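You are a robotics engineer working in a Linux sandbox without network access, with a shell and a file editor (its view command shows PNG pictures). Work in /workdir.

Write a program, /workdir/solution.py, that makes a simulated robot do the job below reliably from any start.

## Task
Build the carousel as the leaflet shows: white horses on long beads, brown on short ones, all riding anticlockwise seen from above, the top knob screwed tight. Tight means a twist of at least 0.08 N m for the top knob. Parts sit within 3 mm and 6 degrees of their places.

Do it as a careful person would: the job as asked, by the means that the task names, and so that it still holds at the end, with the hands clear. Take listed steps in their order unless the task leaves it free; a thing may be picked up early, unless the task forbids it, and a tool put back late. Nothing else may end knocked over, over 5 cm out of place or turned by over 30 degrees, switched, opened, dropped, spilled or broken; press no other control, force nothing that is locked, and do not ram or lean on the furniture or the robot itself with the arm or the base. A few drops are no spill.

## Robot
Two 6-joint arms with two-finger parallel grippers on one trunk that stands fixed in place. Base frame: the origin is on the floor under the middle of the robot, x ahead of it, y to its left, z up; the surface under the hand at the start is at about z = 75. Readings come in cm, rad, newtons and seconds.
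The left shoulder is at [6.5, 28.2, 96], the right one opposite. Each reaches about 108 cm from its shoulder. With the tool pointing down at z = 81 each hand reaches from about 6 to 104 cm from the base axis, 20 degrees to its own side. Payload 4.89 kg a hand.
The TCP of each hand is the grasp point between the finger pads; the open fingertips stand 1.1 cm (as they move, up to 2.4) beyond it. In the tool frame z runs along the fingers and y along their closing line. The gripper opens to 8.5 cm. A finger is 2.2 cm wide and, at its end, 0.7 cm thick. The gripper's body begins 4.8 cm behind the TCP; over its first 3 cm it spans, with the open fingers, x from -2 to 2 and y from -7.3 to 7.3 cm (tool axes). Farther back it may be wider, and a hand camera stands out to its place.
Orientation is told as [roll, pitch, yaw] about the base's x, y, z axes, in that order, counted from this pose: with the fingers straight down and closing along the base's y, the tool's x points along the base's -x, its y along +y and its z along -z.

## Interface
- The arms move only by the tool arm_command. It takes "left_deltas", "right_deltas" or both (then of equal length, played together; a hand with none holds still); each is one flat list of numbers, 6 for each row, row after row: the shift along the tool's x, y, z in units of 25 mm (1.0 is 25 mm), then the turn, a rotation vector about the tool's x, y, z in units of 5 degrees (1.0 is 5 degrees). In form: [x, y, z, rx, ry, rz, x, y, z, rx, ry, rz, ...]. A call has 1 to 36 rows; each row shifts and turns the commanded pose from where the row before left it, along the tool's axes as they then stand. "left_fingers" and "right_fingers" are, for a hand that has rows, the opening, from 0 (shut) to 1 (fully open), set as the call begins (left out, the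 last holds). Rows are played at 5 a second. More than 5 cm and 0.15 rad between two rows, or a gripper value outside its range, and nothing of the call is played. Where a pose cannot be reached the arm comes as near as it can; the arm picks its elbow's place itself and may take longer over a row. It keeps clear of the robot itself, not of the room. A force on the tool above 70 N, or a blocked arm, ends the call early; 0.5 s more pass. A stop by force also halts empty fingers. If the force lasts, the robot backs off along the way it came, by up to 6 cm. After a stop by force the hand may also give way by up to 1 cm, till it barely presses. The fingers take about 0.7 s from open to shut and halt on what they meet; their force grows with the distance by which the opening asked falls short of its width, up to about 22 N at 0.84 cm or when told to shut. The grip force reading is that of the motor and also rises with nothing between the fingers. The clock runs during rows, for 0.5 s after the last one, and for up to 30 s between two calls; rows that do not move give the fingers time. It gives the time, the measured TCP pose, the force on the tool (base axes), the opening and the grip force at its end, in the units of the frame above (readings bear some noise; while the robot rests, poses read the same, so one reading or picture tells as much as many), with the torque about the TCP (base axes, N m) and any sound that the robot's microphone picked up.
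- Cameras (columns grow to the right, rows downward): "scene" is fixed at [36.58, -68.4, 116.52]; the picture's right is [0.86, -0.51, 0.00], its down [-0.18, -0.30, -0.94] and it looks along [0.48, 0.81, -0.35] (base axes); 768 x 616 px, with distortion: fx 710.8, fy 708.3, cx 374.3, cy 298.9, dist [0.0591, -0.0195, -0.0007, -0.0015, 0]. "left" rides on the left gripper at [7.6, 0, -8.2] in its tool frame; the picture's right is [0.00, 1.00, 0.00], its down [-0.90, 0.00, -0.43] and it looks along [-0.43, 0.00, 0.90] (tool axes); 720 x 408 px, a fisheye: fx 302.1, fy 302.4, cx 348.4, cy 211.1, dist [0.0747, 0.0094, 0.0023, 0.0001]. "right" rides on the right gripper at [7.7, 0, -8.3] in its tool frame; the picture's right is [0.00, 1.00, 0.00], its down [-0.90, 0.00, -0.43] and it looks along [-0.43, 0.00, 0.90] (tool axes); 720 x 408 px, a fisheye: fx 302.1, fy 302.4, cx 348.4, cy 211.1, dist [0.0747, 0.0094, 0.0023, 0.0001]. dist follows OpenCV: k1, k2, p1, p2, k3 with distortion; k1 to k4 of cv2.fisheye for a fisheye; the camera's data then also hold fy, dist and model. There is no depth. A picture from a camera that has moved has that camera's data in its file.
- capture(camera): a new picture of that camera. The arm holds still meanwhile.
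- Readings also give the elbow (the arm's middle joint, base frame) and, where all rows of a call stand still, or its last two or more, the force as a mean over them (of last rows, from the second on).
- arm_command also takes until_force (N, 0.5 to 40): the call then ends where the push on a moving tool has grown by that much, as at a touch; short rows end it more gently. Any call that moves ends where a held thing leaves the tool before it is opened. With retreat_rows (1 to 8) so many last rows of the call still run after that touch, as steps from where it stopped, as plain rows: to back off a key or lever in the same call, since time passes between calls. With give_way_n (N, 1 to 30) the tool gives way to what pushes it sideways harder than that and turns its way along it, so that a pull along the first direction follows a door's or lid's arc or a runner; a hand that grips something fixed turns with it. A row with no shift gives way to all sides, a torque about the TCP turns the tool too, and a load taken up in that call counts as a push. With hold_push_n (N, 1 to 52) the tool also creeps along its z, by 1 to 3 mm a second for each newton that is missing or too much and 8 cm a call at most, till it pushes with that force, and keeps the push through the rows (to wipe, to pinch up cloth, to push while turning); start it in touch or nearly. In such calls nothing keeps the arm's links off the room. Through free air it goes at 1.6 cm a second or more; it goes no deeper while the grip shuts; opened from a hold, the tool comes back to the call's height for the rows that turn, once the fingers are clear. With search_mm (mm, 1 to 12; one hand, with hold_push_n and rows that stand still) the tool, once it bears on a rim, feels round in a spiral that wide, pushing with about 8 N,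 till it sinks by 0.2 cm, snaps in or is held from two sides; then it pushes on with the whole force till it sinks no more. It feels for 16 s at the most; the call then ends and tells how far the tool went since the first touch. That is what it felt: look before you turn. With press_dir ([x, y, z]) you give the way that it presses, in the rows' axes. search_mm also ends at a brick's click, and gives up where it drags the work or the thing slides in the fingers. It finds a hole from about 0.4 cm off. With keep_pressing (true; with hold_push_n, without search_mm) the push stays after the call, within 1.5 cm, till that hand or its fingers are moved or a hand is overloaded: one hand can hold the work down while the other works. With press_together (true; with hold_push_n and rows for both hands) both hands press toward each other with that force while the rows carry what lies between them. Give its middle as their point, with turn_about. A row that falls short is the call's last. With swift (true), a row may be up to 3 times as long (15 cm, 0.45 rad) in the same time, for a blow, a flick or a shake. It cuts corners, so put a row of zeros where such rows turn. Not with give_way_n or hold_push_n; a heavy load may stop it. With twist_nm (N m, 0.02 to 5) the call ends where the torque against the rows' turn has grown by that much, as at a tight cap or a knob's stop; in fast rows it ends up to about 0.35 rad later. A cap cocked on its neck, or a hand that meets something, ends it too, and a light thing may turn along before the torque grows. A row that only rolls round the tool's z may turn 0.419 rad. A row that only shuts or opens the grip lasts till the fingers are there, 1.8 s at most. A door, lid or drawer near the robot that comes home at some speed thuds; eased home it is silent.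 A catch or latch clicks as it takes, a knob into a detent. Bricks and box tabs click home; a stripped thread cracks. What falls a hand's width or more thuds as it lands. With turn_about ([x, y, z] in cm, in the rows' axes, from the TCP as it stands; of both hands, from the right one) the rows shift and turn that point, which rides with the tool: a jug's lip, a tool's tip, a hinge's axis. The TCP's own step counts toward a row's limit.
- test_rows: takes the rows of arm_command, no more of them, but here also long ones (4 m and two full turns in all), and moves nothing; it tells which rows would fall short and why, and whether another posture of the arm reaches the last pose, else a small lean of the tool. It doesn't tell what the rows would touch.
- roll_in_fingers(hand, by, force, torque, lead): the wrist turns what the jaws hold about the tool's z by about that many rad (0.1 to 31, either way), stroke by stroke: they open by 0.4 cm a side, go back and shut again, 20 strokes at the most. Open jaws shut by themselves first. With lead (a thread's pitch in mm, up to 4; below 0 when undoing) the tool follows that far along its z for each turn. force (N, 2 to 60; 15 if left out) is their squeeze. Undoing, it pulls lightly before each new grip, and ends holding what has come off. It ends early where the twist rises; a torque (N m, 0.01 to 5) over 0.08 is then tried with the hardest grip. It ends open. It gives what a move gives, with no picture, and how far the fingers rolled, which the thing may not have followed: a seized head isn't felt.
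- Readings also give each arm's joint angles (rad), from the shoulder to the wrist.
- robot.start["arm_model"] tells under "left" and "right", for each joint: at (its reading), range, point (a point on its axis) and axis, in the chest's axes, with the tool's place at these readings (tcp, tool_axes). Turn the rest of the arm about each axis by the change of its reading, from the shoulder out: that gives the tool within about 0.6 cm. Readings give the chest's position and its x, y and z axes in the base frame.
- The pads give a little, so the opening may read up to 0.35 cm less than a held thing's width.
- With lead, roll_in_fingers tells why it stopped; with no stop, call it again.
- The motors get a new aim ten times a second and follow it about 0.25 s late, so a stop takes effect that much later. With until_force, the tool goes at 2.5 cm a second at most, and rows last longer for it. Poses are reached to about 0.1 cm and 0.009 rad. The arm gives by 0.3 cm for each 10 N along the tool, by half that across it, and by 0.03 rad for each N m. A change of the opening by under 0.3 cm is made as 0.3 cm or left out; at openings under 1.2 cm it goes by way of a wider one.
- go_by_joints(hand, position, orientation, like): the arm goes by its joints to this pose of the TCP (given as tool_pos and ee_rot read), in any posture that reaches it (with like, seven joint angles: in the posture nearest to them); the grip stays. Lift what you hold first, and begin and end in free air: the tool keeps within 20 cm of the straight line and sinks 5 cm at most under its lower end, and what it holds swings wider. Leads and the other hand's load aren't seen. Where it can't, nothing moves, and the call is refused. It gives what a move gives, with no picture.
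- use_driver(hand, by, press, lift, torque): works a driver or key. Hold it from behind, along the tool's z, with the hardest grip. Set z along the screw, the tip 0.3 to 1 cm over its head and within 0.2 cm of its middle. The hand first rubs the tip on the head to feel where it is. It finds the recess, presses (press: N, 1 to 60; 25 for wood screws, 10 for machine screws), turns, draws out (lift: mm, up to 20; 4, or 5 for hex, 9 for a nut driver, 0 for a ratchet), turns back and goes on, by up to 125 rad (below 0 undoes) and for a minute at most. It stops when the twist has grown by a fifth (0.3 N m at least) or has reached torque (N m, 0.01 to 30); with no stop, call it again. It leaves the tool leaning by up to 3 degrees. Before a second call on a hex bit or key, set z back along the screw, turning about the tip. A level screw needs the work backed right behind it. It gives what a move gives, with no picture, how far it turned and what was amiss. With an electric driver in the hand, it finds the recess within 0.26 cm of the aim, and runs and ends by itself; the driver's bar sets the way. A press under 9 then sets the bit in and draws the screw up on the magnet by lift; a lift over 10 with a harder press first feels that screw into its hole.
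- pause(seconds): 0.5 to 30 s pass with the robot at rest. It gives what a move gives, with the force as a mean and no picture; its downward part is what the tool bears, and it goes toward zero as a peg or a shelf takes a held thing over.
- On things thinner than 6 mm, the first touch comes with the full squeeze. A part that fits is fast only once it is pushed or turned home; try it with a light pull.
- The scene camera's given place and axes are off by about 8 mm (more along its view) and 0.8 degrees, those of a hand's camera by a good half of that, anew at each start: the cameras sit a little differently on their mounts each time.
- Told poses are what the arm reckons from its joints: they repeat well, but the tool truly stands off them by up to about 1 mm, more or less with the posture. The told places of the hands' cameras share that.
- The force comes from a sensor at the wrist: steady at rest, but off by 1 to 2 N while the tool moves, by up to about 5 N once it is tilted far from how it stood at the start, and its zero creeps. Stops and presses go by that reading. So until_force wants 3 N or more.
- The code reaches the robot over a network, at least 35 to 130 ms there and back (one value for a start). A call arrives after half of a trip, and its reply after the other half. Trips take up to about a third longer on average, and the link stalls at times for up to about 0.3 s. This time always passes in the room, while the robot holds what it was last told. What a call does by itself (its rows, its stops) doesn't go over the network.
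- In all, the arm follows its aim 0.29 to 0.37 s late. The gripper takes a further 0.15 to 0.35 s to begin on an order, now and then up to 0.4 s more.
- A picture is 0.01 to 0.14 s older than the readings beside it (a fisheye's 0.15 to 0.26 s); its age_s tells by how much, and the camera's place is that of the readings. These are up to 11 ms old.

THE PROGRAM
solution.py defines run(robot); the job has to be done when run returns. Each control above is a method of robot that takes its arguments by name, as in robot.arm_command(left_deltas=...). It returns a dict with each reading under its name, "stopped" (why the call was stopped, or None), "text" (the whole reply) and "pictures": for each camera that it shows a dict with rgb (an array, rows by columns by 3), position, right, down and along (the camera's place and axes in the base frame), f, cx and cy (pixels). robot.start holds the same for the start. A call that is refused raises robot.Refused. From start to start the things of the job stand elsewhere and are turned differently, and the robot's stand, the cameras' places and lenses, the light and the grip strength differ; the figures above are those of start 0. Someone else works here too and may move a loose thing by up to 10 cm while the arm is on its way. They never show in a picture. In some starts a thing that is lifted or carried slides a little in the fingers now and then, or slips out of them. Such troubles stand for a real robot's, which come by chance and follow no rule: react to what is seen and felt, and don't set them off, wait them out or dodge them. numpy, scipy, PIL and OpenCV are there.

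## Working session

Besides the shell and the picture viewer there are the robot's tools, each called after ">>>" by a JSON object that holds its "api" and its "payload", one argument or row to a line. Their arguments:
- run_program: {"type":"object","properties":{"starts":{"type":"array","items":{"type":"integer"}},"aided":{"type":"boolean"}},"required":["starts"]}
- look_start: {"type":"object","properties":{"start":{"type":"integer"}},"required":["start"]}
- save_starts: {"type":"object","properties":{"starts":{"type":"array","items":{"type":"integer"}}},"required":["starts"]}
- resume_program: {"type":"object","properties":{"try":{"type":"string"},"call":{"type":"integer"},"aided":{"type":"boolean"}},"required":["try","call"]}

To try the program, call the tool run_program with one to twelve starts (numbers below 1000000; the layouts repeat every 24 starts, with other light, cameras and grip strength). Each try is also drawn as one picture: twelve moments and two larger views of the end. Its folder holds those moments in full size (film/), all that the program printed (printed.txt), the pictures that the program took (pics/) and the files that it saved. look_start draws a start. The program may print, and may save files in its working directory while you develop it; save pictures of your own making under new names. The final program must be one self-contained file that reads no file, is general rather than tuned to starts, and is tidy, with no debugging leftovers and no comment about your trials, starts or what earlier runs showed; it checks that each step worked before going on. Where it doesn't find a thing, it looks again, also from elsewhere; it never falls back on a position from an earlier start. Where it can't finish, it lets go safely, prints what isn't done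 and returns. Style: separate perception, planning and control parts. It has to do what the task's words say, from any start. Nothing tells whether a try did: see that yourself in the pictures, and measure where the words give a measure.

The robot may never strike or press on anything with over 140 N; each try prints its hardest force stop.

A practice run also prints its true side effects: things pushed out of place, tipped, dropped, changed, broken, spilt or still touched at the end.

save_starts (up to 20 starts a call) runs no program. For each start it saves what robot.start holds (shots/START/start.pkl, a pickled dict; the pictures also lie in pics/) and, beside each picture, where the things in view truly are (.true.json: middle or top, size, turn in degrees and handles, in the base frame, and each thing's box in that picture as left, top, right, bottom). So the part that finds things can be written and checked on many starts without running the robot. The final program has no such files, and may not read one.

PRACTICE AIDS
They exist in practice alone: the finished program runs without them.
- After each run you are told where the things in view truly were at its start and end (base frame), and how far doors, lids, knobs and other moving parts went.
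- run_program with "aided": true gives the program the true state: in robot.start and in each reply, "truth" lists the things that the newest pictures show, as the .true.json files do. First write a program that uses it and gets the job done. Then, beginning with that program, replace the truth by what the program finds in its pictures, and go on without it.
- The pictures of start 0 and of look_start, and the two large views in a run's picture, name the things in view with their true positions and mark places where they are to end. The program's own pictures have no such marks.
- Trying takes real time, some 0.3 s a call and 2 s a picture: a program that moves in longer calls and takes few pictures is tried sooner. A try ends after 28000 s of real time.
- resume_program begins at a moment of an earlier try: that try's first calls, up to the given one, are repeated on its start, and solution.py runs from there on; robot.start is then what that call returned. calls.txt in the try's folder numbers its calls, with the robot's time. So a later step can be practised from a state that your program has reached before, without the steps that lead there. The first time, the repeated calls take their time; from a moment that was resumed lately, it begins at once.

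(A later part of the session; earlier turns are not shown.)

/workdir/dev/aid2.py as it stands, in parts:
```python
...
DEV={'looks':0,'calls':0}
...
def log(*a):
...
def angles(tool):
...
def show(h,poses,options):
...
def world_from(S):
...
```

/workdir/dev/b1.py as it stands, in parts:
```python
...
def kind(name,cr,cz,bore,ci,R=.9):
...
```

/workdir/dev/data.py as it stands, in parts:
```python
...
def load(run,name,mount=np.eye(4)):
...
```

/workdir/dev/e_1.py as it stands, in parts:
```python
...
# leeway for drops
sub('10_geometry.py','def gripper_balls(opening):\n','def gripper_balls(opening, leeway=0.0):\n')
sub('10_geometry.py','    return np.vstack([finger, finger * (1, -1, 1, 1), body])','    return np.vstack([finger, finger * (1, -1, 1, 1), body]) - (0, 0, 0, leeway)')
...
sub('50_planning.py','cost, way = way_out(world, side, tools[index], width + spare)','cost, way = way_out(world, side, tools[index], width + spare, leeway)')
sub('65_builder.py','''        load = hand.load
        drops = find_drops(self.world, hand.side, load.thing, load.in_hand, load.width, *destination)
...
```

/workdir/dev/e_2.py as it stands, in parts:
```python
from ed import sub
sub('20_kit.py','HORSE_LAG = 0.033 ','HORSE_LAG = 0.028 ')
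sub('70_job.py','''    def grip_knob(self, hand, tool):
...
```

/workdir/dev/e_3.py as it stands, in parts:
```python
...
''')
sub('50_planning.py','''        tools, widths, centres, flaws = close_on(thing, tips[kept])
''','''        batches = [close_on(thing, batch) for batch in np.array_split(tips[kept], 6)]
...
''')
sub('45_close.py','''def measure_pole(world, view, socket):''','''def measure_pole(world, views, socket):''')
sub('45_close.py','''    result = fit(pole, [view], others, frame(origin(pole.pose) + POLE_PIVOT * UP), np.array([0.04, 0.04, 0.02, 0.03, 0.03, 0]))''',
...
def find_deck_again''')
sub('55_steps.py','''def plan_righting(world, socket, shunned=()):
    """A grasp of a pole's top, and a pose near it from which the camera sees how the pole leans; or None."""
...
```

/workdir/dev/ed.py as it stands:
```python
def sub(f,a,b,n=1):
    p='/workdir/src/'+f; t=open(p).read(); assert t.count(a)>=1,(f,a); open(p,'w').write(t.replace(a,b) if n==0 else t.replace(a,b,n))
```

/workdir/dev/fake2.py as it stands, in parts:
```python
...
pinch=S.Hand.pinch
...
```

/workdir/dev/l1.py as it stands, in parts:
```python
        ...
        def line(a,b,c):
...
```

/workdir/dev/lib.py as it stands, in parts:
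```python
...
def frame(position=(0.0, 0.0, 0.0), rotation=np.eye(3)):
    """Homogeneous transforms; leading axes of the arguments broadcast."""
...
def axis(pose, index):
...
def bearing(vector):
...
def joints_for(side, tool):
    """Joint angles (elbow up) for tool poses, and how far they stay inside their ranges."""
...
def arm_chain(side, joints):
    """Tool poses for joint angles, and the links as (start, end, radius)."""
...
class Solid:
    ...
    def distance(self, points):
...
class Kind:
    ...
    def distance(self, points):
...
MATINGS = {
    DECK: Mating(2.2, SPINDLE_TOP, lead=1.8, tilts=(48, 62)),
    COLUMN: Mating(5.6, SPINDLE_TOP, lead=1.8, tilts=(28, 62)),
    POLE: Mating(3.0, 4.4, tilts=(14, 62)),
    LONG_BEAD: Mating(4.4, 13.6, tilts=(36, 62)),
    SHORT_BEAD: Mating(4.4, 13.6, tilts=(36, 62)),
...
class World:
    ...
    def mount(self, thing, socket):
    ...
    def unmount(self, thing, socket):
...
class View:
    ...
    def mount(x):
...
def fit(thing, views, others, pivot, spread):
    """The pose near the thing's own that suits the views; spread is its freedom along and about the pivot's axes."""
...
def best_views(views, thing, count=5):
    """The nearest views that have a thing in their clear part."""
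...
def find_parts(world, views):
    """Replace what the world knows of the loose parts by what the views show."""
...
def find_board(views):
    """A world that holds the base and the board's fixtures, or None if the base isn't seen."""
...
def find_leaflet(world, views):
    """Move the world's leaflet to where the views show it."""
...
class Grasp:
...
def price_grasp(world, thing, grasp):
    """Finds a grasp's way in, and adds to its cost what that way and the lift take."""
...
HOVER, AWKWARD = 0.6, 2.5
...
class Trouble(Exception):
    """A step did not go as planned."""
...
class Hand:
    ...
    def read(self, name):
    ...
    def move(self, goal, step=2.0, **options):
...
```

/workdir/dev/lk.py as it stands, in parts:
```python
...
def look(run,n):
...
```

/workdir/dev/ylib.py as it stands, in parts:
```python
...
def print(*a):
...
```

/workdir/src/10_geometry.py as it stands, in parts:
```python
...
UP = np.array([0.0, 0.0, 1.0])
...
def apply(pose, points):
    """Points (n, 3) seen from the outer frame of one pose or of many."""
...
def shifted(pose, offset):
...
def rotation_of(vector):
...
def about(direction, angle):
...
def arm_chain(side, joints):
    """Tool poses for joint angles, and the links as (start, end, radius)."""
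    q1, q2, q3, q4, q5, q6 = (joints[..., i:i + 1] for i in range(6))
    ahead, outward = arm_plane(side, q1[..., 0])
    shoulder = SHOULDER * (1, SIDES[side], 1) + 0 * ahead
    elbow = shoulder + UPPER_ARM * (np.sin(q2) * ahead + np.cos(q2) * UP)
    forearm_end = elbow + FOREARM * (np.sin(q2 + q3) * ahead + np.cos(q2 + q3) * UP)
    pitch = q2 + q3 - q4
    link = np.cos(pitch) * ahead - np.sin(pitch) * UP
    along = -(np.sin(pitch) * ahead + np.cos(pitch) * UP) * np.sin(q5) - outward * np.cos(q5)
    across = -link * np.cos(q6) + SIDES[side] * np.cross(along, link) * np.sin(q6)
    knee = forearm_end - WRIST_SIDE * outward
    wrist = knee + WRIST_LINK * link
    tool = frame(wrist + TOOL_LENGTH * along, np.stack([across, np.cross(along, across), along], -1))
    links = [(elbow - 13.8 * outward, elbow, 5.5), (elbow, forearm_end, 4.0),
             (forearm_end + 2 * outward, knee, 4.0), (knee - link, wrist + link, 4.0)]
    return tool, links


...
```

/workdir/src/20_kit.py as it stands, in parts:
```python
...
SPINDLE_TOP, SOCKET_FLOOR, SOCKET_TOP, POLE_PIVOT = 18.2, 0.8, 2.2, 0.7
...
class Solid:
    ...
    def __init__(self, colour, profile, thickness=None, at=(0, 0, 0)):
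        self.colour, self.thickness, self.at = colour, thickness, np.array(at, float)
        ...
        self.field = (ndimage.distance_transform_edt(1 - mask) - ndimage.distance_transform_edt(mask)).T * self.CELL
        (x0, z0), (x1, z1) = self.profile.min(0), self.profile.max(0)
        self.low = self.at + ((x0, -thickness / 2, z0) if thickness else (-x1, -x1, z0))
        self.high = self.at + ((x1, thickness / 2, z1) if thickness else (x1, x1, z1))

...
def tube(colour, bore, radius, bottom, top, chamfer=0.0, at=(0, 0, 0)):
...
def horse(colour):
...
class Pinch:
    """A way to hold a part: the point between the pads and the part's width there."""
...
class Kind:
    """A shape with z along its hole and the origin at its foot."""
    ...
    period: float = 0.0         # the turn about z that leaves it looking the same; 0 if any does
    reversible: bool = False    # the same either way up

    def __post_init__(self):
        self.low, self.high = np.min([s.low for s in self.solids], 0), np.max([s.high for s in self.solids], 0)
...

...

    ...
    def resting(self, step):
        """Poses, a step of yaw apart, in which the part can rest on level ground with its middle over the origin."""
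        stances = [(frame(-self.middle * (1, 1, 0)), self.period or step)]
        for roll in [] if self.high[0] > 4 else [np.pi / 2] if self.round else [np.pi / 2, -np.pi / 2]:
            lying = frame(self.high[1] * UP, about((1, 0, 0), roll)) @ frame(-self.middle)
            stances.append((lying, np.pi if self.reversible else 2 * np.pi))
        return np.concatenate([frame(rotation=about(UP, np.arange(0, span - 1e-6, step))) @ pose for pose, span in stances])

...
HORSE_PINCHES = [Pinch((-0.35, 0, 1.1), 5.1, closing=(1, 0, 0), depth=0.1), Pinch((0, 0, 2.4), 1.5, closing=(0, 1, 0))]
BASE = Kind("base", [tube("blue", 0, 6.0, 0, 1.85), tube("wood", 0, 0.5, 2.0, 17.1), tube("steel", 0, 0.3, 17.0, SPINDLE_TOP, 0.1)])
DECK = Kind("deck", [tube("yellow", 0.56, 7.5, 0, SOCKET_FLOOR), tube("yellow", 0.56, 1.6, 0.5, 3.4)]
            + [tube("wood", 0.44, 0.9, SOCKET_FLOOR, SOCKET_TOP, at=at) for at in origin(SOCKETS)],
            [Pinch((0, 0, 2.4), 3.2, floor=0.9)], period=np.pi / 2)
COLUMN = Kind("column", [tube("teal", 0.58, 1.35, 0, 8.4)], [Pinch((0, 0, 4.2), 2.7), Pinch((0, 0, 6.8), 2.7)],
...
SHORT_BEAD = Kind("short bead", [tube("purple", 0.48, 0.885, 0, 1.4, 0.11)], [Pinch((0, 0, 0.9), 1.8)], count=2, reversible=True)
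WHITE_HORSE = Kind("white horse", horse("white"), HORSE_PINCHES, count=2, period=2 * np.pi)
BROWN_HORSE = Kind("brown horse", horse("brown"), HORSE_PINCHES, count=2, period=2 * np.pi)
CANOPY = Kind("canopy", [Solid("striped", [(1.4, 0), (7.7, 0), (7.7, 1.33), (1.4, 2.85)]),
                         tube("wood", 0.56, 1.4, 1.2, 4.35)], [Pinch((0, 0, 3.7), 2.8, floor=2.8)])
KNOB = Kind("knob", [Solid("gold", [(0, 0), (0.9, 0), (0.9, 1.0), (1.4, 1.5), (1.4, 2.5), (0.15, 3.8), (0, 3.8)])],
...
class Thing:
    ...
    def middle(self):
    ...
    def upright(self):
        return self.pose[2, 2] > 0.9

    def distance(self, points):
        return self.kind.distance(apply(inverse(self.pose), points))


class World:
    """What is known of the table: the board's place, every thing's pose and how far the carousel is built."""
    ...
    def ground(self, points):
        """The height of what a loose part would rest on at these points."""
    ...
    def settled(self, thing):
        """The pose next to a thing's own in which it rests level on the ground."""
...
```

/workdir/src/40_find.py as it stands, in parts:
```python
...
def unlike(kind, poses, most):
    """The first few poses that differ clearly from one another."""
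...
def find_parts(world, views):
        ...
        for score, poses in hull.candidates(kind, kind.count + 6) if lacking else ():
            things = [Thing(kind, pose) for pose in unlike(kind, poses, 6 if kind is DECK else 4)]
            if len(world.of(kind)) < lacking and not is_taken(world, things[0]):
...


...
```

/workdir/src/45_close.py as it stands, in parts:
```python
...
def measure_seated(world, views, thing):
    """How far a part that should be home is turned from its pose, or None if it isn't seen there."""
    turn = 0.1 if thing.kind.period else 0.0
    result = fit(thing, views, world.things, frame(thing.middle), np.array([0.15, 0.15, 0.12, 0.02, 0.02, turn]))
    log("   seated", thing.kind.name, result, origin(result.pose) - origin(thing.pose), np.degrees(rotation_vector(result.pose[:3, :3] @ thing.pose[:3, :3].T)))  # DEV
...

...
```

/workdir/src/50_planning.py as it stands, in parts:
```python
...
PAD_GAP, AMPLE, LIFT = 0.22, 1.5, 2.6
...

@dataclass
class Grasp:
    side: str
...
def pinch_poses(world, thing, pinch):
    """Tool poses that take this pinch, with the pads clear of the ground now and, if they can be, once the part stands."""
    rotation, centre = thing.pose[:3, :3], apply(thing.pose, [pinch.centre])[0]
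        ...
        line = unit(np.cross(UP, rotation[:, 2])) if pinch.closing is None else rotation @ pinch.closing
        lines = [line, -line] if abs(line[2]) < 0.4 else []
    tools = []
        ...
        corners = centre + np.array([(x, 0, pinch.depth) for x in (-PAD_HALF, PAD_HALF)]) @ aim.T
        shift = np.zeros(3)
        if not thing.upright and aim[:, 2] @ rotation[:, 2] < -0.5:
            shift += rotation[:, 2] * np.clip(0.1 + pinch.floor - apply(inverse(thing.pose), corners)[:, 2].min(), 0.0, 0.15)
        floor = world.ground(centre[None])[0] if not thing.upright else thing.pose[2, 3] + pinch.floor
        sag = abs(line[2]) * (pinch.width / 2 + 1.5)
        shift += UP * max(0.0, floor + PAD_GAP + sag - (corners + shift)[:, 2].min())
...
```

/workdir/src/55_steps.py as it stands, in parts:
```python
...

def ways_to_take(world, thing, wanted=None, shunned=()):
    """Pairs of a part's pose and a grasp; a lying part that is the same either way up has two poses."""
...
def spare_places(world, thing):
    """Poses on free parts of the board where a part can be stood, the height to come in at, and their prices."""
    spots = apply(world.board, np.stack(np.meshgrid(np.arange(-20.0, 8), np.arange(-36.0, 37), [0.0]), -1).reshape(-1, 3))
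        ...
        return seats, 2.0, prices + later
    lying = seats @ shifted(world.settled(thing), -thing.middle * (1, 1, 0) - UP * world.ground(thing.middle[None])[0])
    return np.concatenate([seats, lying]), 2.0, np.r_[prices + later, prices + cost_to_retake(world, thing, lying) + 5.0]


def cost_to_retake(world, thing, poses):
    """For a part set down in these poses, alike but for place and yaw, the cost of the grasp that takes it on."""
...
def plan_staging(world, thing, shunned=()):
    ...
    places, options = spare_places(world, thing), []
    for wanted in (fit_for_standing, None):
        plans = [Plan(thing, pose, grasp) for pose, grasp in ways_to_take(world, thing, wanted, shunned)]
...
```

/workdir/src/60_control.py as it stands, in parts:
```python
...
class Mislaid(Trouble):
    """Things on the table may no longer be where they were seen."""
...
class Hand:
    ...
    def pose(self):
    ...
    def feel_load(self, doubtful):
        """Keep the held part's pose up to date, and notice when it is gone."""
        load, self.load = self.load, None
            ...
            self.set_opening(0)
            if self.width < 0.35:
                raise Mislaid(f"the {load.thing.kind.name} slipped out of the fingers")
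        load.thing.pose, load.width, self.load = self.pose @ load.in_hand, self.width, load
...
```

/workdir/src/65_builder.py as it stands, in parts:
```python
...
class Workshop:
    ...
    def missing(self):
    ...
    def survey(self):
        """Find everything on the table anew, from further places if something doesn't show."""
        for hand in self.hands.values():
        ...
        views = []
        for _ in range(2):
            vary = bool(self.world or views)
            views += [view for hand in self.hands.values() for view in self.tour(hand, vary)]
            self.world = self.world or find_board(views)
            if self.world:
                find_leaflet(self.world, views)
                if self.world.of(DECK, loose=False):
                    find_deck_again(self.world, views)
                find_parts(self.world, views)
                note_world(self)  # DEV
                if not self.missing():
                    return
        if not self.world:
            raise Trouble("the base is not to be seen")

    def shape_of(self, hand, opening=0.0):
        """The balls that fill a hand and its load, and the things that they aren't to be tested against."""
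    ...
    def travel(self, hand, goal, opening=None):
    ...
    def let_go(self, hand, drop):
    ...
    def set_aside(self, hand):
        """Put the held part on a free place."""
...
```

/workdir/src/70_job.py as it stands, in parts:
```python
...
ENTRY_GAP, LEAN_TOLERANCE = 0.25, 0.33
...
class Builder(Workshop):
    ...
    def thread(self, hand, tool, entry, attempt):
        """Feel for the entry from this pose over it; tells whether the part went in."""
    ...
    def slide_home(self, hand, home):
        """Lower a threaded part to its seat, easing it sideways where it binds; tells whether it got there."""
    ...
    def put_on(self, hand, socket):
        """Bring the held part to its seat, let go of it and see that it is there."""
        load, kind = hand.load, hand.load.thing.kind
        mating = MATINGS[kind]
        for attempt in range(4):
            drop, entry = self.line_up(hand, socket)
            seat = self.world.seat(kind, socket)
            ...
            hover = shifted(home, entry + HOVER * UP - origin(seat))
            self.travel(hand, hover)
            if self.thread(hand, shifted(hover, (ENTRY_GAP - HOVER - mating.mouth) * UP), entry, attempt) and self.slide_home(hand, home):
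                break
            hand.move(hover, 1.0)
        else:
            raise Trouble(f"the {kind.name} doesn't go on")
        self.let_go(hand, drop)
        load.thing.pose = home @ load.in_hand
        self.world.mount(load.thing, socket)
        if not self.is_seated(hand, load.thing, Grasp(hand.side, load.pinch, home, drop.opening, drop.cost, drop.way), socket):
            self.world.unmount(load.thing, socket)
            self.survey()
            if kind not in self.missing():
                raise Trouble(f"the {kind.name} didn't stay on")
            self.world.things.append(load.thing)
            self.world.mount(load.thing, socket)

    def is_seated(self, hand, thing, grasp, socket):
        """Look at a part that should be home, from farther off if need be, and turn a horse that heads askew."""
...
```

```bash
cd /workdir/dev && cat > c2.py <<'EOF'
from lk import *
import re
out=[]
for run in sorted(os.listdir('/workdir/runs')):
    if run<'013' or not os.path.exists(f'/workdir/runs/{run}/looks') or run[:3] in('016','017','019','021'): continue
    L=open(f'/workdir/runs/{run}/log.txt').read().split('\n'); n=None; cur=None; seen={}
    for l in L:
        if l.strip().startswith('LOOK'): n=int(l.split()[1]); cur=None
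        elif 'until_for' in l and n is not None:
            m=re.match(r'\s+\.(\d+) (.) t \S+ n \d+ \[([^\]]*)\]',l)
            if not m: continue
            if cur is None:
                try:
                    d=pickle.load(open(f'/workdir/runs/{run}/looks/{n:03d}.pkl','rb'))
                    cur=(d['tool'],d['side'],world_from(d['state']))
                except Exception as e: n=None; continue
            t0,side,w=cur
            if side[0]!=m.group(2): continue
            tool=frame([float(x) for x in m.group(3).split()],t0[:3,:3])
            j,s=joints_for(side,tool); t,links=arm_chain(side,j)
            for k,(a,b,r) in enumerate(links):
                if k==0: continue
                pts=np.linspace(a,b,25)
                ds=np.array([th.distance(pts) for th in w.things]+[pts[:,2]-75.9]); i,p=np.unravel_index(ds.argmin(),ds.shape)
                key=(n,k)
                if ds.min()<7.2 and (key not in seen or seen[key][0]>ds.min()):
                    th=w.things[i] if i<len(w.things) else None
                    seen[key]=(ds.min(),run,n,k,p/24,th.kind.name if th else 'board',(th.middle-pts[p]).round(1) if th else 0,'LEANT' if 'leant' in l else '')
    out+=seen.values()
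for k in (1,2,3):
    print('link',k)
    for o in sorted([o for o in out if o[3]==k],key=lambda o:o[0])[:14]: print('  %.2f'%o[0],*o[1:3],'%.2f'%o[4],*o[5:])
EOF
python c2.py; python - <<'EOF'
import pickle,glob
f=sorted(glob.glob('/workdir/shots/*/start.pkl'))[0]
s=pickle.load(open(f,'rb'))
print(f); print(s['arm_model']['left'])
EOF
```

```text
link 1
  6.25 020_start88 79 1.00 brown horse [ 6.2  1.2 -8. ] 
  6.25 020_start88 74 1.00 board 0 
  6.30 022_start102 11 1.00 column [ -2.4  -0.5 -10.4] LEANT
  6.31 015_start55 17 1.00 column [ 4.8 -0.1 -9.5] 
  6.46 022_start103 17 1.00 column [ 4.7  0.  -9.7] LEANT
  6.73 015_start70 17 1.00 column [  2.8  -2.4 -10.5] 
  6.79 018_start61 36 1.00 column [ 5.1 -1.4 -9.8] 
  6.82 020_start87 11 1.00 column [  0.9   3.6 -10.6] 
  6.85 020_start76 10 0.96 pole [ -3.   -0.8 -11.6] 
  6.91 020_start84 11 1.00 pole [ 3.7 -5.2 -8.8] 
  7.00 014_start2 13 1.00 pole [ -3.1  -1.2 -11.7] 
  7.12 013_start12 11 1.00 pole [ 3.7 -5.4 -8.9] 
  7.16 018_start67 11 1.00 column [ -2.   -2.7 -11.1] 
link 2
  5.71 015_start49 13 0.58 pole [ 5.7 -1.  -7.2] 
  5.73 013_start6 105 1.00 column [ 1.8 -3.  -9.5] 
  5.77 015_start49 10 0.58 pole [ 5.7 -1.  -7.4] 
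  5.82 013_start6 37 1.00 column [ 1.6 -3.4 -9.5] 
  5.83 013_start6 88 1.00 column [ 1.9 -2.6 -9.7] 
  5.88 022_start97 10 1.00 column [-2.6 -4.8 -8.5] 
  5.91 022_start104 33 0.58 pole [ 4.2 -0.7 -9.8] 
  5.93 020_start84 11 0.38 pole [ 5.  -1.6 -8.8] 
  6.01 020_start81 14 0.50 pole [ 4.5 -1.3 -9.6] 
  6.01 013_start6 190 1.00 column [ 1.9 -3.5 -9.7] 
  6.04 013_start12 11 0.38 pole [ 4.9 -1.9 -8.9] 
  6.04 018_start67 11 0.54 pole [  4.1  -1.2 -10. ] 
  6.05 015_start55 17 0.00 column [ 3.9 -1.9 -9.5] 
  6.07 013_start6 71 1.00 column [ 1.6 -3.6 -9.7] 
link 3
  0.57 020_start88 14 0.83 deck [7.8 1.1 0.4] 
  0.60 020_start84 11 0.83 deck [ 5.3 -5.9  0.4] 
  0.63 015_start49 25 0.83 deck [ 4.1 -6.9  0.5] 
  0.64 018_start50 19 0.83 deck [ 4.1 -6.9  0.4] 
  0.64 020_start82 14 0.83 deck [ 4.7 -6.4  0.5] 
  0.69 020_start90 11 0.83 deck [ 7.3 -3.4  0.5] 
  0.69 018_start62 14 0.83 deck [ 5.1 -6.2  0.4] 
  0.70 022_start116 20 0.79 deck [ 4.5 -6.7  0.5] 
  0.71 018_start69 15 0.83 deck [8.1 1.1 0.5] 
  0.73 015_start70 17 0.83 deck [ 5.  -6.4  0.5] 
  0.74 018_start71 17 0.83 deck [ 8.1 -0.5  0.5] 
  0.75 022_start96 11 0.83 deck [8.  0.9 0.4] 
  0.76 020_start76 14 0.83 deck [8.  0.8 0.4] 
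  0.77 018_start59 15 0.79 deck [ 4.5 -6.8  0.3] 
/workdir/shots/0/start.pkl
{'at': [-0.0377, 0.00541, 0.0, 1.68215, 1.68861, 1.57062, -0.0377], 'range': [[-2.96706, 2.96706], [-1.65806, 1.95477], [0.0, 0.0], [0.03491, 2.86234], [-1.15192, 4.76475], [-2.96706, 2.96706], [-3.05433, 3.05433]], 'point': [[6.0, 42.0, 0.0], [6.52, 28.21, 0.0], [6.52, 28.21, 0.0], [6.26, 41.31, 42.5], [45.16, 42.78, 37.93], [45.64, 30.09, 37.93], [55.65, 30.46, 27.94]], 'axis': [[0.0, 0.0, -1.0], [-0.0378, 0.9993, 0.0], [0.0, 0.0, 0.0], [-0.0378, 0.9993, 0.0], [0.0378, -0.9993, 0.0], [0.9993, 0.0378, 0.0009], [-0.0009, 0.0001, 1.0]], 'slides': [False, False, False, False, False, False, False], 'tcp': [55.66, 30.46, 13.73], 'tool_axes': [[-1.0, -0.0001, -0.0009], [-0.0001, 1.0, -0.0001], [0.0009, -0.0001, -1.0]]}
```

```bash
cd /workdir && ls runs/022_start102/film | head -20; python - <<'EOF'
from PIL import Image
import glob
fs=sorted(glob.glob('/workdir/runs/022_start102/film/*'))
print([(f.split('/')[-1],Image.open(f).size) for f in fs][:4])
a=Image.open(fs[1]).convert('RGB'); b=Image.open(fs[2]).convert('RGB')
im=Image.new('RGB',(a.width+b.width,a.height)); im.paste(a,(0,0)); im.paste(b,(a.width,0)); im.save('/workdir/v/a.png')
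EOF
```

```text
00_0s.png
01_50s.png
02_111s.png
03_182s.png
04_286s.png
05_418s.png
06_670s.png
07_903s.png
08_1133s.png
09_1424s.png
10_1665s.png
11_1985s.png
[('00_0s.png', (640, 400)), ('01_50s.png', (640, 400)), ('02_111s.png', (640, 400)), ('03_182s.png', (640, 400))]
```

View /workdir/v/a.png

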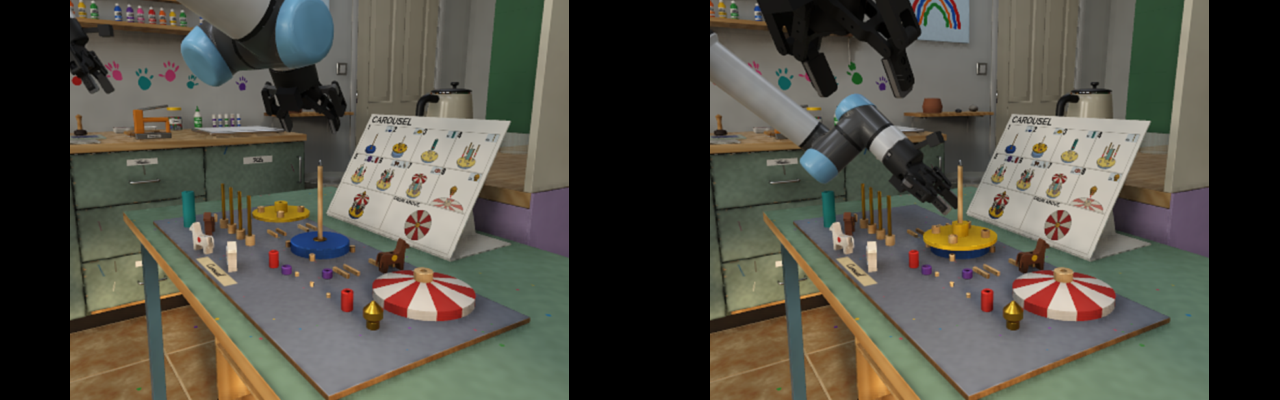

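```bash
cd /workdir/dev && PYTHONPATH=. python - <<'EOF'
from ed import sub
sub('10_geometry.py', '''(elbow, forearm_end, 4.0),
             (forearm_end + 2 * outward, knee, 4.0), (knee - link, wrist + link, 4.0)]''', '''(elbow, forearm_end, 6.4),
             (forearm_end + 2 * outward, knee, 4.6), (knee - link, wrist + link, 4.6)]''')

# stances
sub('20_kit.py', '''        (x0, z0), (x1, z1) = self.profile.min(0), self.profile.max(0)
''', '''        self.corners = self.at + [(x, sign * (thickness / 2 if thickness else x), z) for x, z in self.profile for sign in (1, -1)]
        (x0, z0), (x1, z1) = self.profile.min(0), self.profile.max(0)
''')
sub('20_kit.py', '''    reversible: bool = False    # the same either way up
''', '''    reversible: bool = False    # the same either way up
    tumbles: tuple = ((np.pi / 2, 0, 0),)   # the rotations into its other stances, those that lay it flat first
''')
sub('20_kit.py', '''        for roll in [] if self.high[0] > 4 else [np.pi / 2] if self.round else [np.pi / 2, -np.pi / 2]:
            lying = frame(self.high[1] * UP, about((1, 0, 0), roll)) @ frame(-self.middle)
            stances.append((lying, np.pi if self.reversible else 2 * np.pi))
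''', '''        for tumble in self.tumbles:
            lying = frame(rotation=rotation_of(tumble)) @ frame(-self.middle)
            lowest = min(apply(lying, solid.corners)[:, 2].min() for solid in self.solids)
            stances.append((shifted(lying, -lowest * UP), np.pi if self.reversible else 2 * np.pi))
''')
sub('20_kit.py', '''BASE = Kind("base", [tube("blue", 0, 6.0, 0, 1.85), tube("wood", 0, 0.5, 2.0, 17.1), tube("steel", 0, 0.3, 17.0, SPINDLE_TOP, 0.1)])
''', '''HORSE_TUMBLES = ((np.pi / 2, 0, 0), (-np.pi / 2, 0, 0), (0, 1.3, 0), (0, -1.69, 0), (0, -2.67, 0))
BASE = Kind("base", [tube("blue", 0, 6.0, 0, 1.85), tube("wood", 0, 0.5, 2.0, 17.1),
                     tube("steel", 0, 0.3, 17.0, SPINDLE_TOP, 0.1)], tumbles=())
''')
sub('20_kit.py', '''floor=0.9)], period=np.pi / 2)''', '''floor=0.9)], period=np.pi / 2, tumbles=())''')
sub('20_kit.py', '''horse("white"), HORSE_PINCHES, count=2, period=2 * np.pi)''', '''horse("white"), HORSE_PINCHES, count=2, period=2 * np.pi, tumbles=HORSE_TUMBLES)''')
sub('20_kit.py', '''horse("brown"), HORSE_PINCHES, count=2, period=2 * np.pi)''', '''horse("brown"), HORSE_PINCHES, count=2, period=2 * np.pi, tumbles=HORSE_TUMBLES)''')
sub('20_kit.py', '''[Pinch((0, 0, 3.7), 2.8, floor=2.8)])''', '''[Pinch((0, 0, 3.7), 2.8, floor=2.8)], tumbles=())''')
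sub('20_kit.py', '''        return self.pose[2, 2] > 0.9

''', '''        return self.pose[2, 2] > 0.9

    @property
    def overturned(self):
        return self.pose[2, 2] < -0.5 and not self.kind.round

''')
sub('40_find.py', '''unlike(kind, poses, 6 if kind is DECK else 4)''', '''unlike(kind, poses, 6 if kind.period else 4)''')

sub('50_planning.py', '''        lines = [line, -line] if abs(line[2]) < 0.4 else []''', '''        lines = [line, -line] if abs(line[2]) < (0.55 if thing.overturned else 0.4) else []''')
sub('50_planning.py', '''        shift = np.zeros(3)
        if not thing.upright and aim[:, 2] @ rotation[:, 2] < -0.5:''', '''        shift = np.zeros(3)
        if thing.overturned:
            far_flank = rotation[:, 1] * np.sign(aim[:, 2] @ rotation[:, 1])
            shift -= far_flank * max(0.0, ((corners - centre) @ far_flank).max() + PAD_GAP - thing.kind.high[1])
        elif not thing.upright and aim[:, 2] @ rotation[:, 2] < -0.5:''')
sub('50_planning.py', '''with the pads clear of the ground now and, if they can be, once the part stands."""''', '''with the pads clear of the ground now and, if they can be, once it is turned over."""''')

sub('55_steps.py', '''def ways_to_take(''', '''def fit_for_laying(tools, pinch):
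    return (np.abs(tools[:, 1, 2]) > 0.5) & (pinch.closing[0] == 1)


def ways_to_take(''')
sub('55_steps.py', '''    lying = seats @ shifted(world.settled(thing), -thing.middle * (1, 1, 0) - UP * world.ground(thing.middle[None])[0])
    return np.concatenate([seats, lying]), 2.0, np.r_[prices + later, prices + cost_to_retake(world, thing, lying) + 5.0]
''', '''    flat = thing.kind.resting(2 * np.pi)[1:3]
    if thing.kind.round or abs(thing.pose[2, 1]) > 0.7:
        flat = [shifted(world.settled(thing), -thing.middle * (1, 1, 0) - UP * world.ground(thing.middle[None])[0])]
    lying = [seats @ pose for pose in flat]
    extras = [later] + [5.0 + cost_to_retake(world, thing, poses) for poses in lying]
    return np.concatenate([seats, *lying]), 2.0, np.concatenate([prices + extra for extra in extras])
''')
sub('55_steps.py', '''where a part can be stood, the height''', '''where a part can be stood or laid, the height''')
sub('55_steps.py', '''    for wanted in (fit_for_standing, None):''', '''    for wanted in (fit_for_laying if thing.overturned else fit_for_standing, None):''')

# slips
sub('60_control.py', '''@dataclass
class Load:''', '''class Slipped(Mislaid):
    """The held part has left the fingers."""


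@dataclass
class Load:''')
sub('60_control.py', '''        """Keep the held part's pose up to date, and notice when it is gone."""''', '''        """Keep the held part's pose up to date, and notice when the fingers hold nothing, or only the shaft it was on."""''')
sub('60_control.py', '''            if self.width < 0.35:
                raise Mislaid(f"the {load.thing.kind.name} slipped out of the fingers")''', '''            if self.width < np.clip(load.width - 0.35, 0.35, 1.2):
                raise Slipped(f"the {load.thing.kind.name} slipped out of the fingers")''')
EOF
grep -n "Mislaid" ../src/70_job.py; cat fake2.py | head -80; grep -h "held thing left" ../runs/022_start102/printed.txt ../runs/022_start102/calls.txt | head -3
```

```text
21:                raise Mislaid("the deck isn't as it was left")
32:                raise Mislaid("the deck doesn't turn freely")
53:        raise Mislaid(f"the {kind.name} can't be lined up")
143:            raise Mislaid(f"no {kind.name} can be taken")
156:                if not self.empty_hands() or isinstance(trouble, Mislaid):
172:                raise Mislaid(f"no {kind.name} is to be seen")
"""logic dry run: kinematics only, perception stubbed"""
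import sys,pickle,os,time; sys.path[:0]=['/workdir/dev','/workdir']
import numpy as np, p1, lib as S
S.print=lambda *a:None if 'is built' in a[0] else print(*a)
exec(open('/workdir/dev/aid2.py').read(),S.__dict__)
class Fake:
    class Refused(Exception): pass
    def __init__(s,i):
        s.start=pickle.load(open(f'/workdir/shots/{i}/start.pkl','rb')); s.r=dict(s.start); s.r['text']=''; s.r['stopped']=None; s.want=0; s.turn=0; s.r['clock']=0; s.pics=0
        s.P={h:S.Hand(s,h).pose for h in S.SIDES}
    def arm_command(s,**k):
        for h in S.SIDES:
            for r in np.reshape(k.get(h+'_deltas',[]),(-1,6)):
                assert np.linalg.norm(r[:3])*2.5<=5 and np.radians(np.linalg.norm(r[3:])*5)<=.15,r
                s.P[h]=s.P[h]@S.frame(r[:3]*2.5,S.rotation_of(np.radians(r[3:]*5))); s.r['clock']=round(s.r['clock']+.2,1)
                if S.joints_for(h,s.P[h])[1]<-.01: print('OUT OF REACH',h,s.P[h][:3,3],S.joints_for(h,s.P[h])[0])
                if 'hold_push_n' in k: s.turn+=np.radians(np.linalg.norm(r[3:])*5)
            s.r[h+'_tool_pos']=list(s.P[h][:3,3]); s.r[h+'_ee_rot']=list(S.Rotation.from_matrix(s.P[h][:3,:3]@S.TOOL_DOWN).as_euler('xyz'))
            if h+'_fingers' in k: s.r[h+'_grip_width']=k[h+'_fingers']*8.5 or s.want; s.r['clock']+=1
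            s.r[h+'_torque']=[0,0,.17*(s.turn>38 and s.r[h+'_grip_width']<3)]
        s.r['clock']+=.6
        return dict(s.r)
    def pause(s,**k): s.r['clock']+=.6; return dict(s.r)
    def capture(s,camera): s.pics+=1; return dict(pictures=s.start['pictures'])
pinch=S.Hand.pinch
def p2(h,w): F.want=w; return pinch(h,w)
S.Hand.pinch=p2; S.keep=lambda *a:None
S.find_mount=lambda v:np.eye(4); S.find_board=lambda v:noisy(p1.sim(N)); S.find_leaflet=S.find_parts=S.find_deck_again=lambda *a:None
S.examine=lambda w,t,v:t.pose; S.strayed=lambda *a:[]; S.measure_held=lambda v,k,p,i:i
S.measure_spindle=lambda w,v:w.centre+S.SPINDLE_TOP*S.UP; S.measure_deck=lambda w,v,doubt=0:w.deck.pose
FAULT=set()
def mp(w,v,s):
    bad=len(v)>1 and ('p',s,N) not in FAULT; FAULT.add(('p',s,N)) if bad else None
    return S.origin(w.socket(s))+13.6*S.UP+bad*np.array([.4,.3,0])
def ms(w,v,t):
    bad=len(v)>1 and t is w.stacks[N%4][-1] and ('h',N) not in FAULT; FAULT.add(('h',N)) if bad else None
    return 0.1*bad
S.measure_pole=mp; S.measure_seated=ms
SEED=int(os.environ.get('SEED',0))
def noisy(w):
    r=np.random.default_rng(SEED*100+N); S.RANDOM=r
    for t in w.things:
        if SEED and t.loose: t.pose=S.shifted(S.turned(t.pose,t.middle,S.about(S.UP,r.normal()*.03)),r.normal(size=3)*(.08,.08,0))
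        if SEED and t.kind is S.LEAFLET: t.pose=S.shifted(t.pose,(r.uniform(-.4,.4),0,0))
    return w
for N in map(int,sys.argv[1].split(',')):
    os.makedirs(f'/tmp/dry{N}',exist_ok=True); os.chdir(f'/tmp/dry{N}'); os.system('rm -f log.txt'); F=Fake(N); t=time.time(); S.DEV['calls']=0
    S.run(F); L=open('log.txt').read()
    print(N,'clock %.0f calls %d pics %d cpu %.0f'%(F.r['clock'],S.DEV['calls'],F.pics,time.time()-t),{k:L.count(k) for k in('FETCH','DRAG','ASIDE','RIGHT','ROUND')},[l for l in L.split('\n') if l.startswith('HEADING')],[l for l in L.split('\n') if l.startswith('TROUBLE')],L[L.find('Traceback'):] if 'Traceback' in L else '',flush=True)
```

```bash
cd /workdir/dev && PYTHONPATH=. python - <<'EOF'
from ed import sub
sub('70_job.py', '''            self.travel(hand, hover)
            if self.thread(hand, shifted(hover, (ENTRY_GAP - HOVER - mating.mouth) * UP), entry, attempt) and self.slide_home(hand, home):
                break
            hand.move(hover, 1.0)
        else:
            raise Trouble(f"the {kind.name} doesn't go on")
        self.let_go(hand, drop)
        load.thing.pose = home @ load.in_hand
        self.world.mount(load.thing, socket)
        if not self.is_seated(hand, load.thing, Grasp(hand.side, load.pinch, home, drop.opening, drop.cost, drop.way), socket):
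            self.world.unmount(load.thing, socket)
            self.survey()
            if kind not in self.missing():
                raise Trouble(f"the {kind.name} didn't stay on")
            self.world.things.append(load.thing)
            self.world.mount(load.thing, socket)
''', '''            poised = shifted(hover, (ENTRY_GAP - HOVER - mating.mouth) * UP)
            try:
                self.travel(hand, hover)
                if self.thread(hand, poised, entry, attempt) and self.slide_home(hand, home):
                    break
                hand.move(hover, 1.0)
            except Slipped:
                log("   SLIPPED at the entry")  # DEV
                break       # it may well have slid down to its seat
        else:
            raise Trouble(f"the {kind.name} doesn't go on")
        self.let_go(hand, drop)
        thing.pose = home @ load.in_hand
        self.world.mount(thing, socket)
        grasp = Grasp(hand.side, load.pinch, home, drop.opening, drop.cost, drop.way)
        if not self.is_seated(hand, thing, grasp, socket) and measure_seated(self.world, self.survey(), thing) is None:
            self.world.unmount(thing, socket)
            raise Mislaid(f"the {kind.name} isn't on its seat")
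''')
sub('70_job.py', '''        load, kind = hand.load, hand.load.thing.kind
        mating = MATINGS[kind]
        for attempt in range(4):
            drop, entry''', '''        load, thing = hand.load, hand.load.thing
        kind, mating = thing.kind, MATINGS[thing.kind]
        for attempt in range(4):
            drop, entry''')
sub('65_builder.py', '''from further places if something doesn't show."""''', '''from further places if something doesn't show; gives the views."""''')
sub('65_builder.py', '''                if not self.missing():
                    return
        if not self.world:
            raise Trouble("the base is not to be seen")
''', '''                if not self.missing():
                    break
        if not self.world:
            raise Trouble("the base is not to be seen")
        return views
''')
sub('65_builder.py', '''            for _ in range(2):
                with contextlib.suppress(Trouble):
                    if hand.load:
                        self.set_aside(hand)
            with contextlib.suppress(Trouble):
                if hand.load:
                    known = False
''', '''            for _ in range(2):
                try:
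                    if hand.load:
                        self.set_aside(hand)
                except Trouble:
                    known = False
            with contextlib.suppress(Trouble):
                if hand.load:
''')
sub('45_close.py', '''    result = fit(thing, views, world.things, frame(thing.middle), np.array([0.15, 0.15, 0.12, 0.02, 0.02, turn]))''',
 '''    spread = np.array([0.15, 0.15, 0.12, 0.02, 0.02, turn])
    result = fit(thing, best_views(views, thing) or views, world.things, frame(thing.middle), spread)''')
EOF
cd /workdir && python build.py 99 dev/aid2.py && cd dev && cat > s1.py <<'EOF'
"""replay the surveys of a run: python s1.py run first last"""
from lk import *
run=sys.argv[1]
for a in sys.argv[2:]:
    lo,hi=map(int,a.split('-'))
    V=[look(run,n) for n in range(lo,hi+1)]
    views=[v for v,w in V]; w=V[-1][1]
    t=time.time()
    if w is None:
        m=look(run,hi+1)[0].S['mounts']
        for v in views: v.camera=v.told@m[v.side]
        w=find_board(views); find_leaflet(w,views)
    lib.log=lambda *a:print(*a) if 'horse' in str(a) else None
    find_parts(w,views); print('cpu',time.time()-t)
    for th in w.things:
        if th.loose and 'horse' in th.kind.name: print(th.kind.name,th.middle,'up',th.pose[2,:3])
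    pickle.dump(dict(board=w.board,things=[(t.kind.name,t.pose,t.loose) for t in w.things],carousel=[w.things.index(t) for t in w.carousel],stacks=[[w.things.index(t) for t in s] for s in w.stacks]),open(f'/tmp/w_{run}_{lo}.pkl','wb'))
EOF
python s1.py 022_start104 12-21 137-146
```

```text
   cand white horse 0.51 0.75 455.5 [ 73.64 -16.67  77.56] -0.89
   cand white horse 0.43 0.74 405.5 [ 72.19 -20.67  78.7 ] 1.0
   cand brown horse 0.5 0.69 446.0 [74.28 13.64 78.68] 1.0
   cand brown horse 0.48 0.69 407.5 [ 98.44 -17.61  78.69] 1.0
cpu 21.390612602233887
white horse [ 73.64 -16.67  77.56] up [ 0.45  0.   -0.89]
white horse [ 72.19 -20.67  78.7 ] up [0. 0. 1.]
brown horse [74.28 13.64 78.68] up [-0.  0.  1.]
brown horse [ 98.44 -17.61  78.69] up [0. 0. 1.]
   cand white horse 0.54 0.75 422.0 [ 71.45 -16.11  77.56] -0.89
   cand brown horse 0.4 0.71 427.0 [ 98.44 -17.61  78.69] 1.0
cpu 12.700467109680176
white horse [ 71.45 -16.11  77.56] up [ 0.45 -0.   -0.89]
brown horse [ 98.44 -17.61  78.69] up [ 0. -0.  1.]
```

```bash
cd /workdir/dev && python - <<'EOF'
s=open('fake2.py').read()
s=s.replace("    return w\nfor N in", """    T=int(os.environ.get('TUMBLE',0))
    if T:
        hs=[t for t in w.things if 'horse' in t.kind.name and t.upright]; t=hs[r.integers(len(hs))]
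        rest=t.kind.resting(2*np.pi)[T]
        for _ in range(200):
            t.pose=S.frame(t.middle*(1,1,0)+S.UP*75.9,S.about(S.UP,r.uniform(0,6.3)))@rest
            if min(o.distance(S.apply(t.pose,t.kind.skin)).min() for o in w.things if o is not t)>0: break
    return w
for N in""")
s=s.replace("S.find_leaflet=S.find_parts","S.find_leaflet=S.find_parts")
s=s.replace("bad=len(v)>1 and t is w.stacks[N%4][-1]","bad=1<len(v)<5 and t is w.stacks[N%4][-1]")
open('fake2.py','w').write(s)
EOF
(TUMBLE=5 SEED=1 OMP_NUM_THREADS=1 python fake2.py 0,1,2,3,4,5,6,7,8,9,10,11 > /tmp/a.txt 2>&1 &) ; TUMBLE=5 SEED=1 OMP_NUM_THREADS=1 python fake2.py 12,13,14,15,16,17,18,19,20,21,22,23 > /tmp/b.txt 2>&1; sleep 20; cat /tmp/a.txt /tmp/b.txt | cut -c1-220
```

```text
0 clock 1433 calls 775 pics 92 cpu 22 {'FETCH': 20, 'DRAG': 8, 'ASIDE': 4, 'RIGHT': 4, 'ROUND': 2} ["HEADING 0 ('left', (-48, 50), np.float64(0.5236715426447914))"] [] 
1 clock 1418 calls 770 pics 88 cpu 23 {'FETCH': 19, 'DRAG': 7, 'ASIDE': 3, 'RIGHT': 4, 'ROUND': 2} ["HEADING 1 ('right', (45, 50), np.float64(0.45268806563126834))"] [] 
2 clock 1518 calls 812 pics 89 cpu 22 {'FETCH': 18, 'DRAG': 11, 'ASIDE': 2, 'RIGHT': 4, 'ROUND': 2} ["HEADING 2 ('right', (48, 50), np.float64(0.48372006438210075))"] [] 
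Stopped: no white horse can be taken. Not done: the horses, the canopy, the top knob, screwing the knob tight.
3 clock 1375 calls 717 pics 171 cpu 43 {'FETCH': 12, 'DRAG': 5, 'ASIDE': 0, 'RIGHT': 0, 'ROUND': 0} [] ['TROUBLE Mislaid no white horse can be taken', 'TROUBLE Mislaid no white horse can be taken', 'TROUBLE Mislaid no wh
  File "/workdir/dev/lib.py", line 2286, in run
    steps[0][1]()
    ~~~~~~~~~~~^^
  File "/workdir/dev/lib.py", line 2195, in mount_horses
    self.fill_sockets(2)
    ~~~~~~~~~~~~~~~~~^^^
  File "/workdir/dev/lib.py", line 2130, in fill_sockets
    self.install(STACKS[socket][level], socket)
    ~~~~~~~~~~~~^^^^^^^^^^^^^^^^^^^^^^^^^^^^^^^
  File "/workdir/dev/lib.py", line 2124, in install
    self.persist(lambda: len(self.world.of(kind, loose=False)) > count or step(), 12)
    ~~~~~~~~~~~~^^^^^^^^^^^^^^^^^^^^^^^^^^^^^^^^^^^^^^^^^^^^^^^^^^^^^^^^^^^^^^^^^^^^^
  File "/workdir/dev/lib.py", line 2100, in persist
    raise Trouble(str(last or "a step makes no headway"))
lib.Trouble: no white horse can be taken


4 clock 1443 calls 760 pics 88 cpu 26 {'FETCH': 19, 'DRAG': 7, 'ASIDE': 3, 'RIGHT': 4, 'ROUND': 2} ["HEADING 0 ('right', (-25, 50), np.float64(0.6547208976047336))"] [] 
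5 clock 1498 calls 808 pics 91 cpu 21 {'FETCH': 20, 'DRAG': 7, 'ASIDE': 4, 'RIGHT': 4, 'ROUND': 2} ["HEADING 1 ('right', (45, 50), np.float64(0.4572695147841424))"] [] 
6 clock 1389 calls 762 pics 88 cpu 29 {'FETCH': 19, 'DRAG': 7, 'ASIDE': 3, 'RIGHT': 4, 'ROUND': 2} ["HEADING 2 ('right', (45, 50), np.float64(0.489420335208258))"] [] 
7 clock 1521 calls 808 pics 93 cpu 26 {'FETCH': 20, 'DRAG': 9, 'ASIDE': 4, 'RIGHT': 4, 'ROUND': 2} ["HEADING 3 ('left', (-48, 50), np.float64(0.4431979696184713))"] [] 
8 clock 1434 calls 768 pics 88 cpu 21 {'FETCH': 19, 'DRAG': 7, 'ASIDE': 3, 'RIGHT': 4, 'ROUND': 2} ["HEADING 0 ('right', (45, 50), np.float64(0.49215596044037196))"] [] 
9 clock 1527 calls 814 pics 95 cpu 25 {'FETCH': 21, 'DRAG': 8, 'ASIDE': 5, 'RIGHT': 4, 'ROUND': 2} ["HEADING 1 ('right', (45, 50), np.float64(0.4838073791289565))"] [] 
10 clock 1505 calls 806 pics 93 cpu 25 {'FETCH': 20, 'DRAG': 9, 'ASIDE': 4, 'RIGHT': 4, 'ROUND': 2} ["HEADING 2 ('left', (-48, 60), np.float64(0.4525541916523131))"] [] 
11 clock 1496 calls 796 pics 91 cpu 22 {'FETCH': 19, 'DRAG': 10, 'ASIDE': 3, 'RIGHT': 4, 'ROUND': 2} ["HEADING 3 ('left', (-48, 50), np.float64(0.4491448510547348))"] [] 
12 clock 1359 calls 737 pics 85 cpu 22 {'FETCH': 18, 'DRAG': 7, 'ASIDE': 2, 'RIGHT': 4, 'ROUND': 2} ["HEADING 0 ('left', (-45, 55), np.float64(0.40868987283633795))"] [] 
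Stopped: no white horse can be taken. Not done: the horses, the canopy, the top knob, screwing the knob tight.
13 clock 1502 calls 772 pics 180 cpu 51 {'FETCH': 15, 'DRAG': 5, 'ASIDE': 2, 'RIGHT': 0, 'ROUND': 0} [] ['TROUBLE Mislaid no white horse can be taken', 'TROUBLE Mislaid no white horse can be taken', 'TROUBLE Mislaid no w
  File "/workdir/dev/lib.py", line 2286, in run
    steps[0][1]()
    ~~~~~~~~~~~^^
  File "/workdir/dev/lib.py", line 2195, in mount_horses
    self.fill_sockets(2)
    ~~~~~~~~~~~~~~~~~^^^
  File "/workdir/dev/lib.py", line 2130, in fill_sockets
    self.install(STACKS[socket][level], socket)
    ~~~~~~~~~~~~^^^^^^^^^^^^^^^^^^^^^^^^^^^^^^^
  File "/workdir/dev/lib.py", line 2124, in install
    self.persist(lambda: len(self.world.of(kind, loose=False)) > count or step(), 12)
    ~~~~~~~~~~~~^^^^^^^^^^^^^^^^^^^^^^^^^^^^^^^^^^^^^^^^^^^^^^^^^^^^^^^^^^^^^^^^^^^^^
  File "/workdir/dev/lib.py", line 2100, in persist
    raise Trouble(str(last or "a step makes no headway"))
lib.Trouble: no white horse can be taken


14 clock 1543 calls 820 pics 94 cpu 21 {'FETCH': 20, 'DRAG': 10, 'ASIDE': 4, 'RIGHT': 4, 'ROUND': 2} ["HEADING 2 ('right', (48, 50), np.float64(0.4512420568806082))"] [] 
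15 clock 1453 calls 777 pics 90 cpu 23 {'FETCH': 19, 'DRAG': 9, 'ASIDE': 3, 'RIGHT': 4, 'ROUND': 2} ["HEADING 3 ('left', (-48, 50), np.float64(0.5037049300377848))"] [] 
16 clock 1397 calls 748 pics 87 cpu 23 {'FETCH': 19, 'DRAG': 6, 'ASIDE': 3, 'RIGHT': 4, 'ROUND': 2} ["HEADING 0 ('left', (-45, 50), np.float64(0.48640732198394293))"] [] 
17 clock 1507 calls 811 pics 95 cpu 46 {'FETCH': 23, 'DRAG': 8, 'ASIDE': 5, 'RIGHT': 4, 'ROUND': 2} ["HEADING 1 ('left', (-45, 55), np.float64(0.4238578602012058))"] ['TROUBLE Trouble the arm has no free way', 'TROUBLE T
18 clock 1363 calls 759 pics 90 cpu 20 {'FETCH': 20, 'DRAG': 6, 'ASIDE': 4, 'RIGHT': 4, 'ROUND': 2} ["HEADING 2 ('right', (45, 55), np.float64(0.4126937629466684))"] [] 
19 clock 1502 calls 805 pics 94 cpu 23 {'FETCH': 21, 'DRAG': 7, 'ASIDE': 5, 'RIGHT': 4, 'ROUND': 2} ["HEADING 3 ('left', (-45, 55), np.float64(0.42385786020111016))"] [] 
20 clock 1462 calls 792 pics 93 cpu 28 {'FETCH': 20, 'DRAG': 9, 'ASIDE': 4, 'RIGHT': 4, 'ROUND': 2} ["HEADING 0 ('left', (-47, 50), np.float64(0.5148901543739532))"] [] 
Stopped: no brown horse can be taken. Not done: the horses, the canopy, the top knob, screwing the knob tight.
21 clock 1457 calls 763 pics 178 cpu 59 {'FETCH': 14, 'DRAG': 6, 'ASIDE': 1, 'RIGHT': 0, 'ROUND': 0} [] ['TROUBLE Mislaid no brown horse can be taken', 'TROUBLE Mislaid no brown horse can be taken', 'TROUBLE Mislaid no b
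  File "/workdir/dev/lib.py", line 2286, in run
    steps[0][1]()
    ~~~~~~~~~~~^^
  File "/workdir/dev/lib.py", line 2195, in mount_horses
    self.fill_sockets(2)
    ~~~~~~~~~~~~~~~~~^^^
  File "/workdir/dev/lib.py", line 2130, in fill_sockets
    self.install(STACKS[socket][level], socket)
    ~~~~~~~~~~~~^^^^^^^^^^^^^^^^^^^^^^^^^^^^^^^
  File "/workdir/dev/lib.py", line 2124, in install
    self.persist(lambda: len(self.world.of(kind, loose=False)) > count or step(), 12)
    ~~~~~~~~~~~~^^^^^^^^^^^^^^^^^^^^^^^^^^^^^^^^^^^^^^^^^^^^^^^^^^^^^^^^^^^^^^^^^^^^^
  File "/workdir/dev/lib.py", line 2100, in persist
    raise Trouble(str(last or "a step makes no headway"))
lib.Trouble: no brown horse can be taken


22 clock 1589 calls 842 pics 94 cpu 27 {'FETCH': 20, 'DRAG': 10, 'ASIDE': 4, 'RIGHT': 4, 'ROUND': 2} ["HEADING 2 ('right', (48, 50), np.float64(0.4787839442880059))"] [] 
23 clock 1477 calls 791 pics 91 cpu 23 {'FETCH': 20, 'DRAG': 7, 'ASIDE': 4, 'RIGHT': 4, 'ROUND': 2} ["HEADING 3 ('left', (-45, 50), np.float64(0.45028681625922357))"] [] 
```

```bash
cd /workdir/dev && grep TROUBLE /tmp/dry17/log.txt | head; cat > c3.py <<'EOF'
from lk import *
for N in (3,13,21):
    f=sorted(glob.glob(f'/tmp/dry{N}/state_*.pkl'),key=os.path.getmtime)[-1]
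    w=world_from(pickle.load(open(f,'rb')))
    t=[t for t in w.things if t.overturned][0]
    print(N,t.middle,np.degrees(bearing(axis(t.pose,0))),w.centre,[(o.kind.name,o.middle.round(0)) for o in w.things if o is not t and np.linalg.norm(o.middle-t.middle)<9])
    ways=ways_to_take(w,t,fit_for_laying); print('  laying',[(g.side,angles(g.tool),round(g.cost,1),round(price_grasp(w,t,g),1)) for p,g in ways][:8])
    ways=ways_to_take(w,t,lambda a,b:np.ones(len(a),bool)); print('  any',[(g.side,angles(g.tool),g.pinch.width,round(g.cost,1)) for p,g in sorted(ways,key=lambda x:x[1].cost)][:4])
EOF
python c3.py
```

```text
TROUBLE Trouble the arm has no free way
TROUBLE Trouble the arm has no free way
3 [ 99.74 -26.65  77.55] -158.3096415009929 [85.  -5.5 75.9] []
  laying []
  any [('right', (-158, -30), 1.5, np.float64(0.2)), ('right', (22, 30), 1.5, np.float64(0.2)), ('right', (22, 38), 1.5, np.float64(0.2)), ('right', (22, 45), 1.5, np.float64(0.2))]
13 [103.5   -5.66  77.55] -116.30444808909347 [90.   4.5 75.9] []
  laying []
  any []
21 [103.05   3.36  77.55] 86.75472008432968 [90.  -0.5 75.9] [('stop', array([95.,  4., 77.]))]
  laying []
  any []
```

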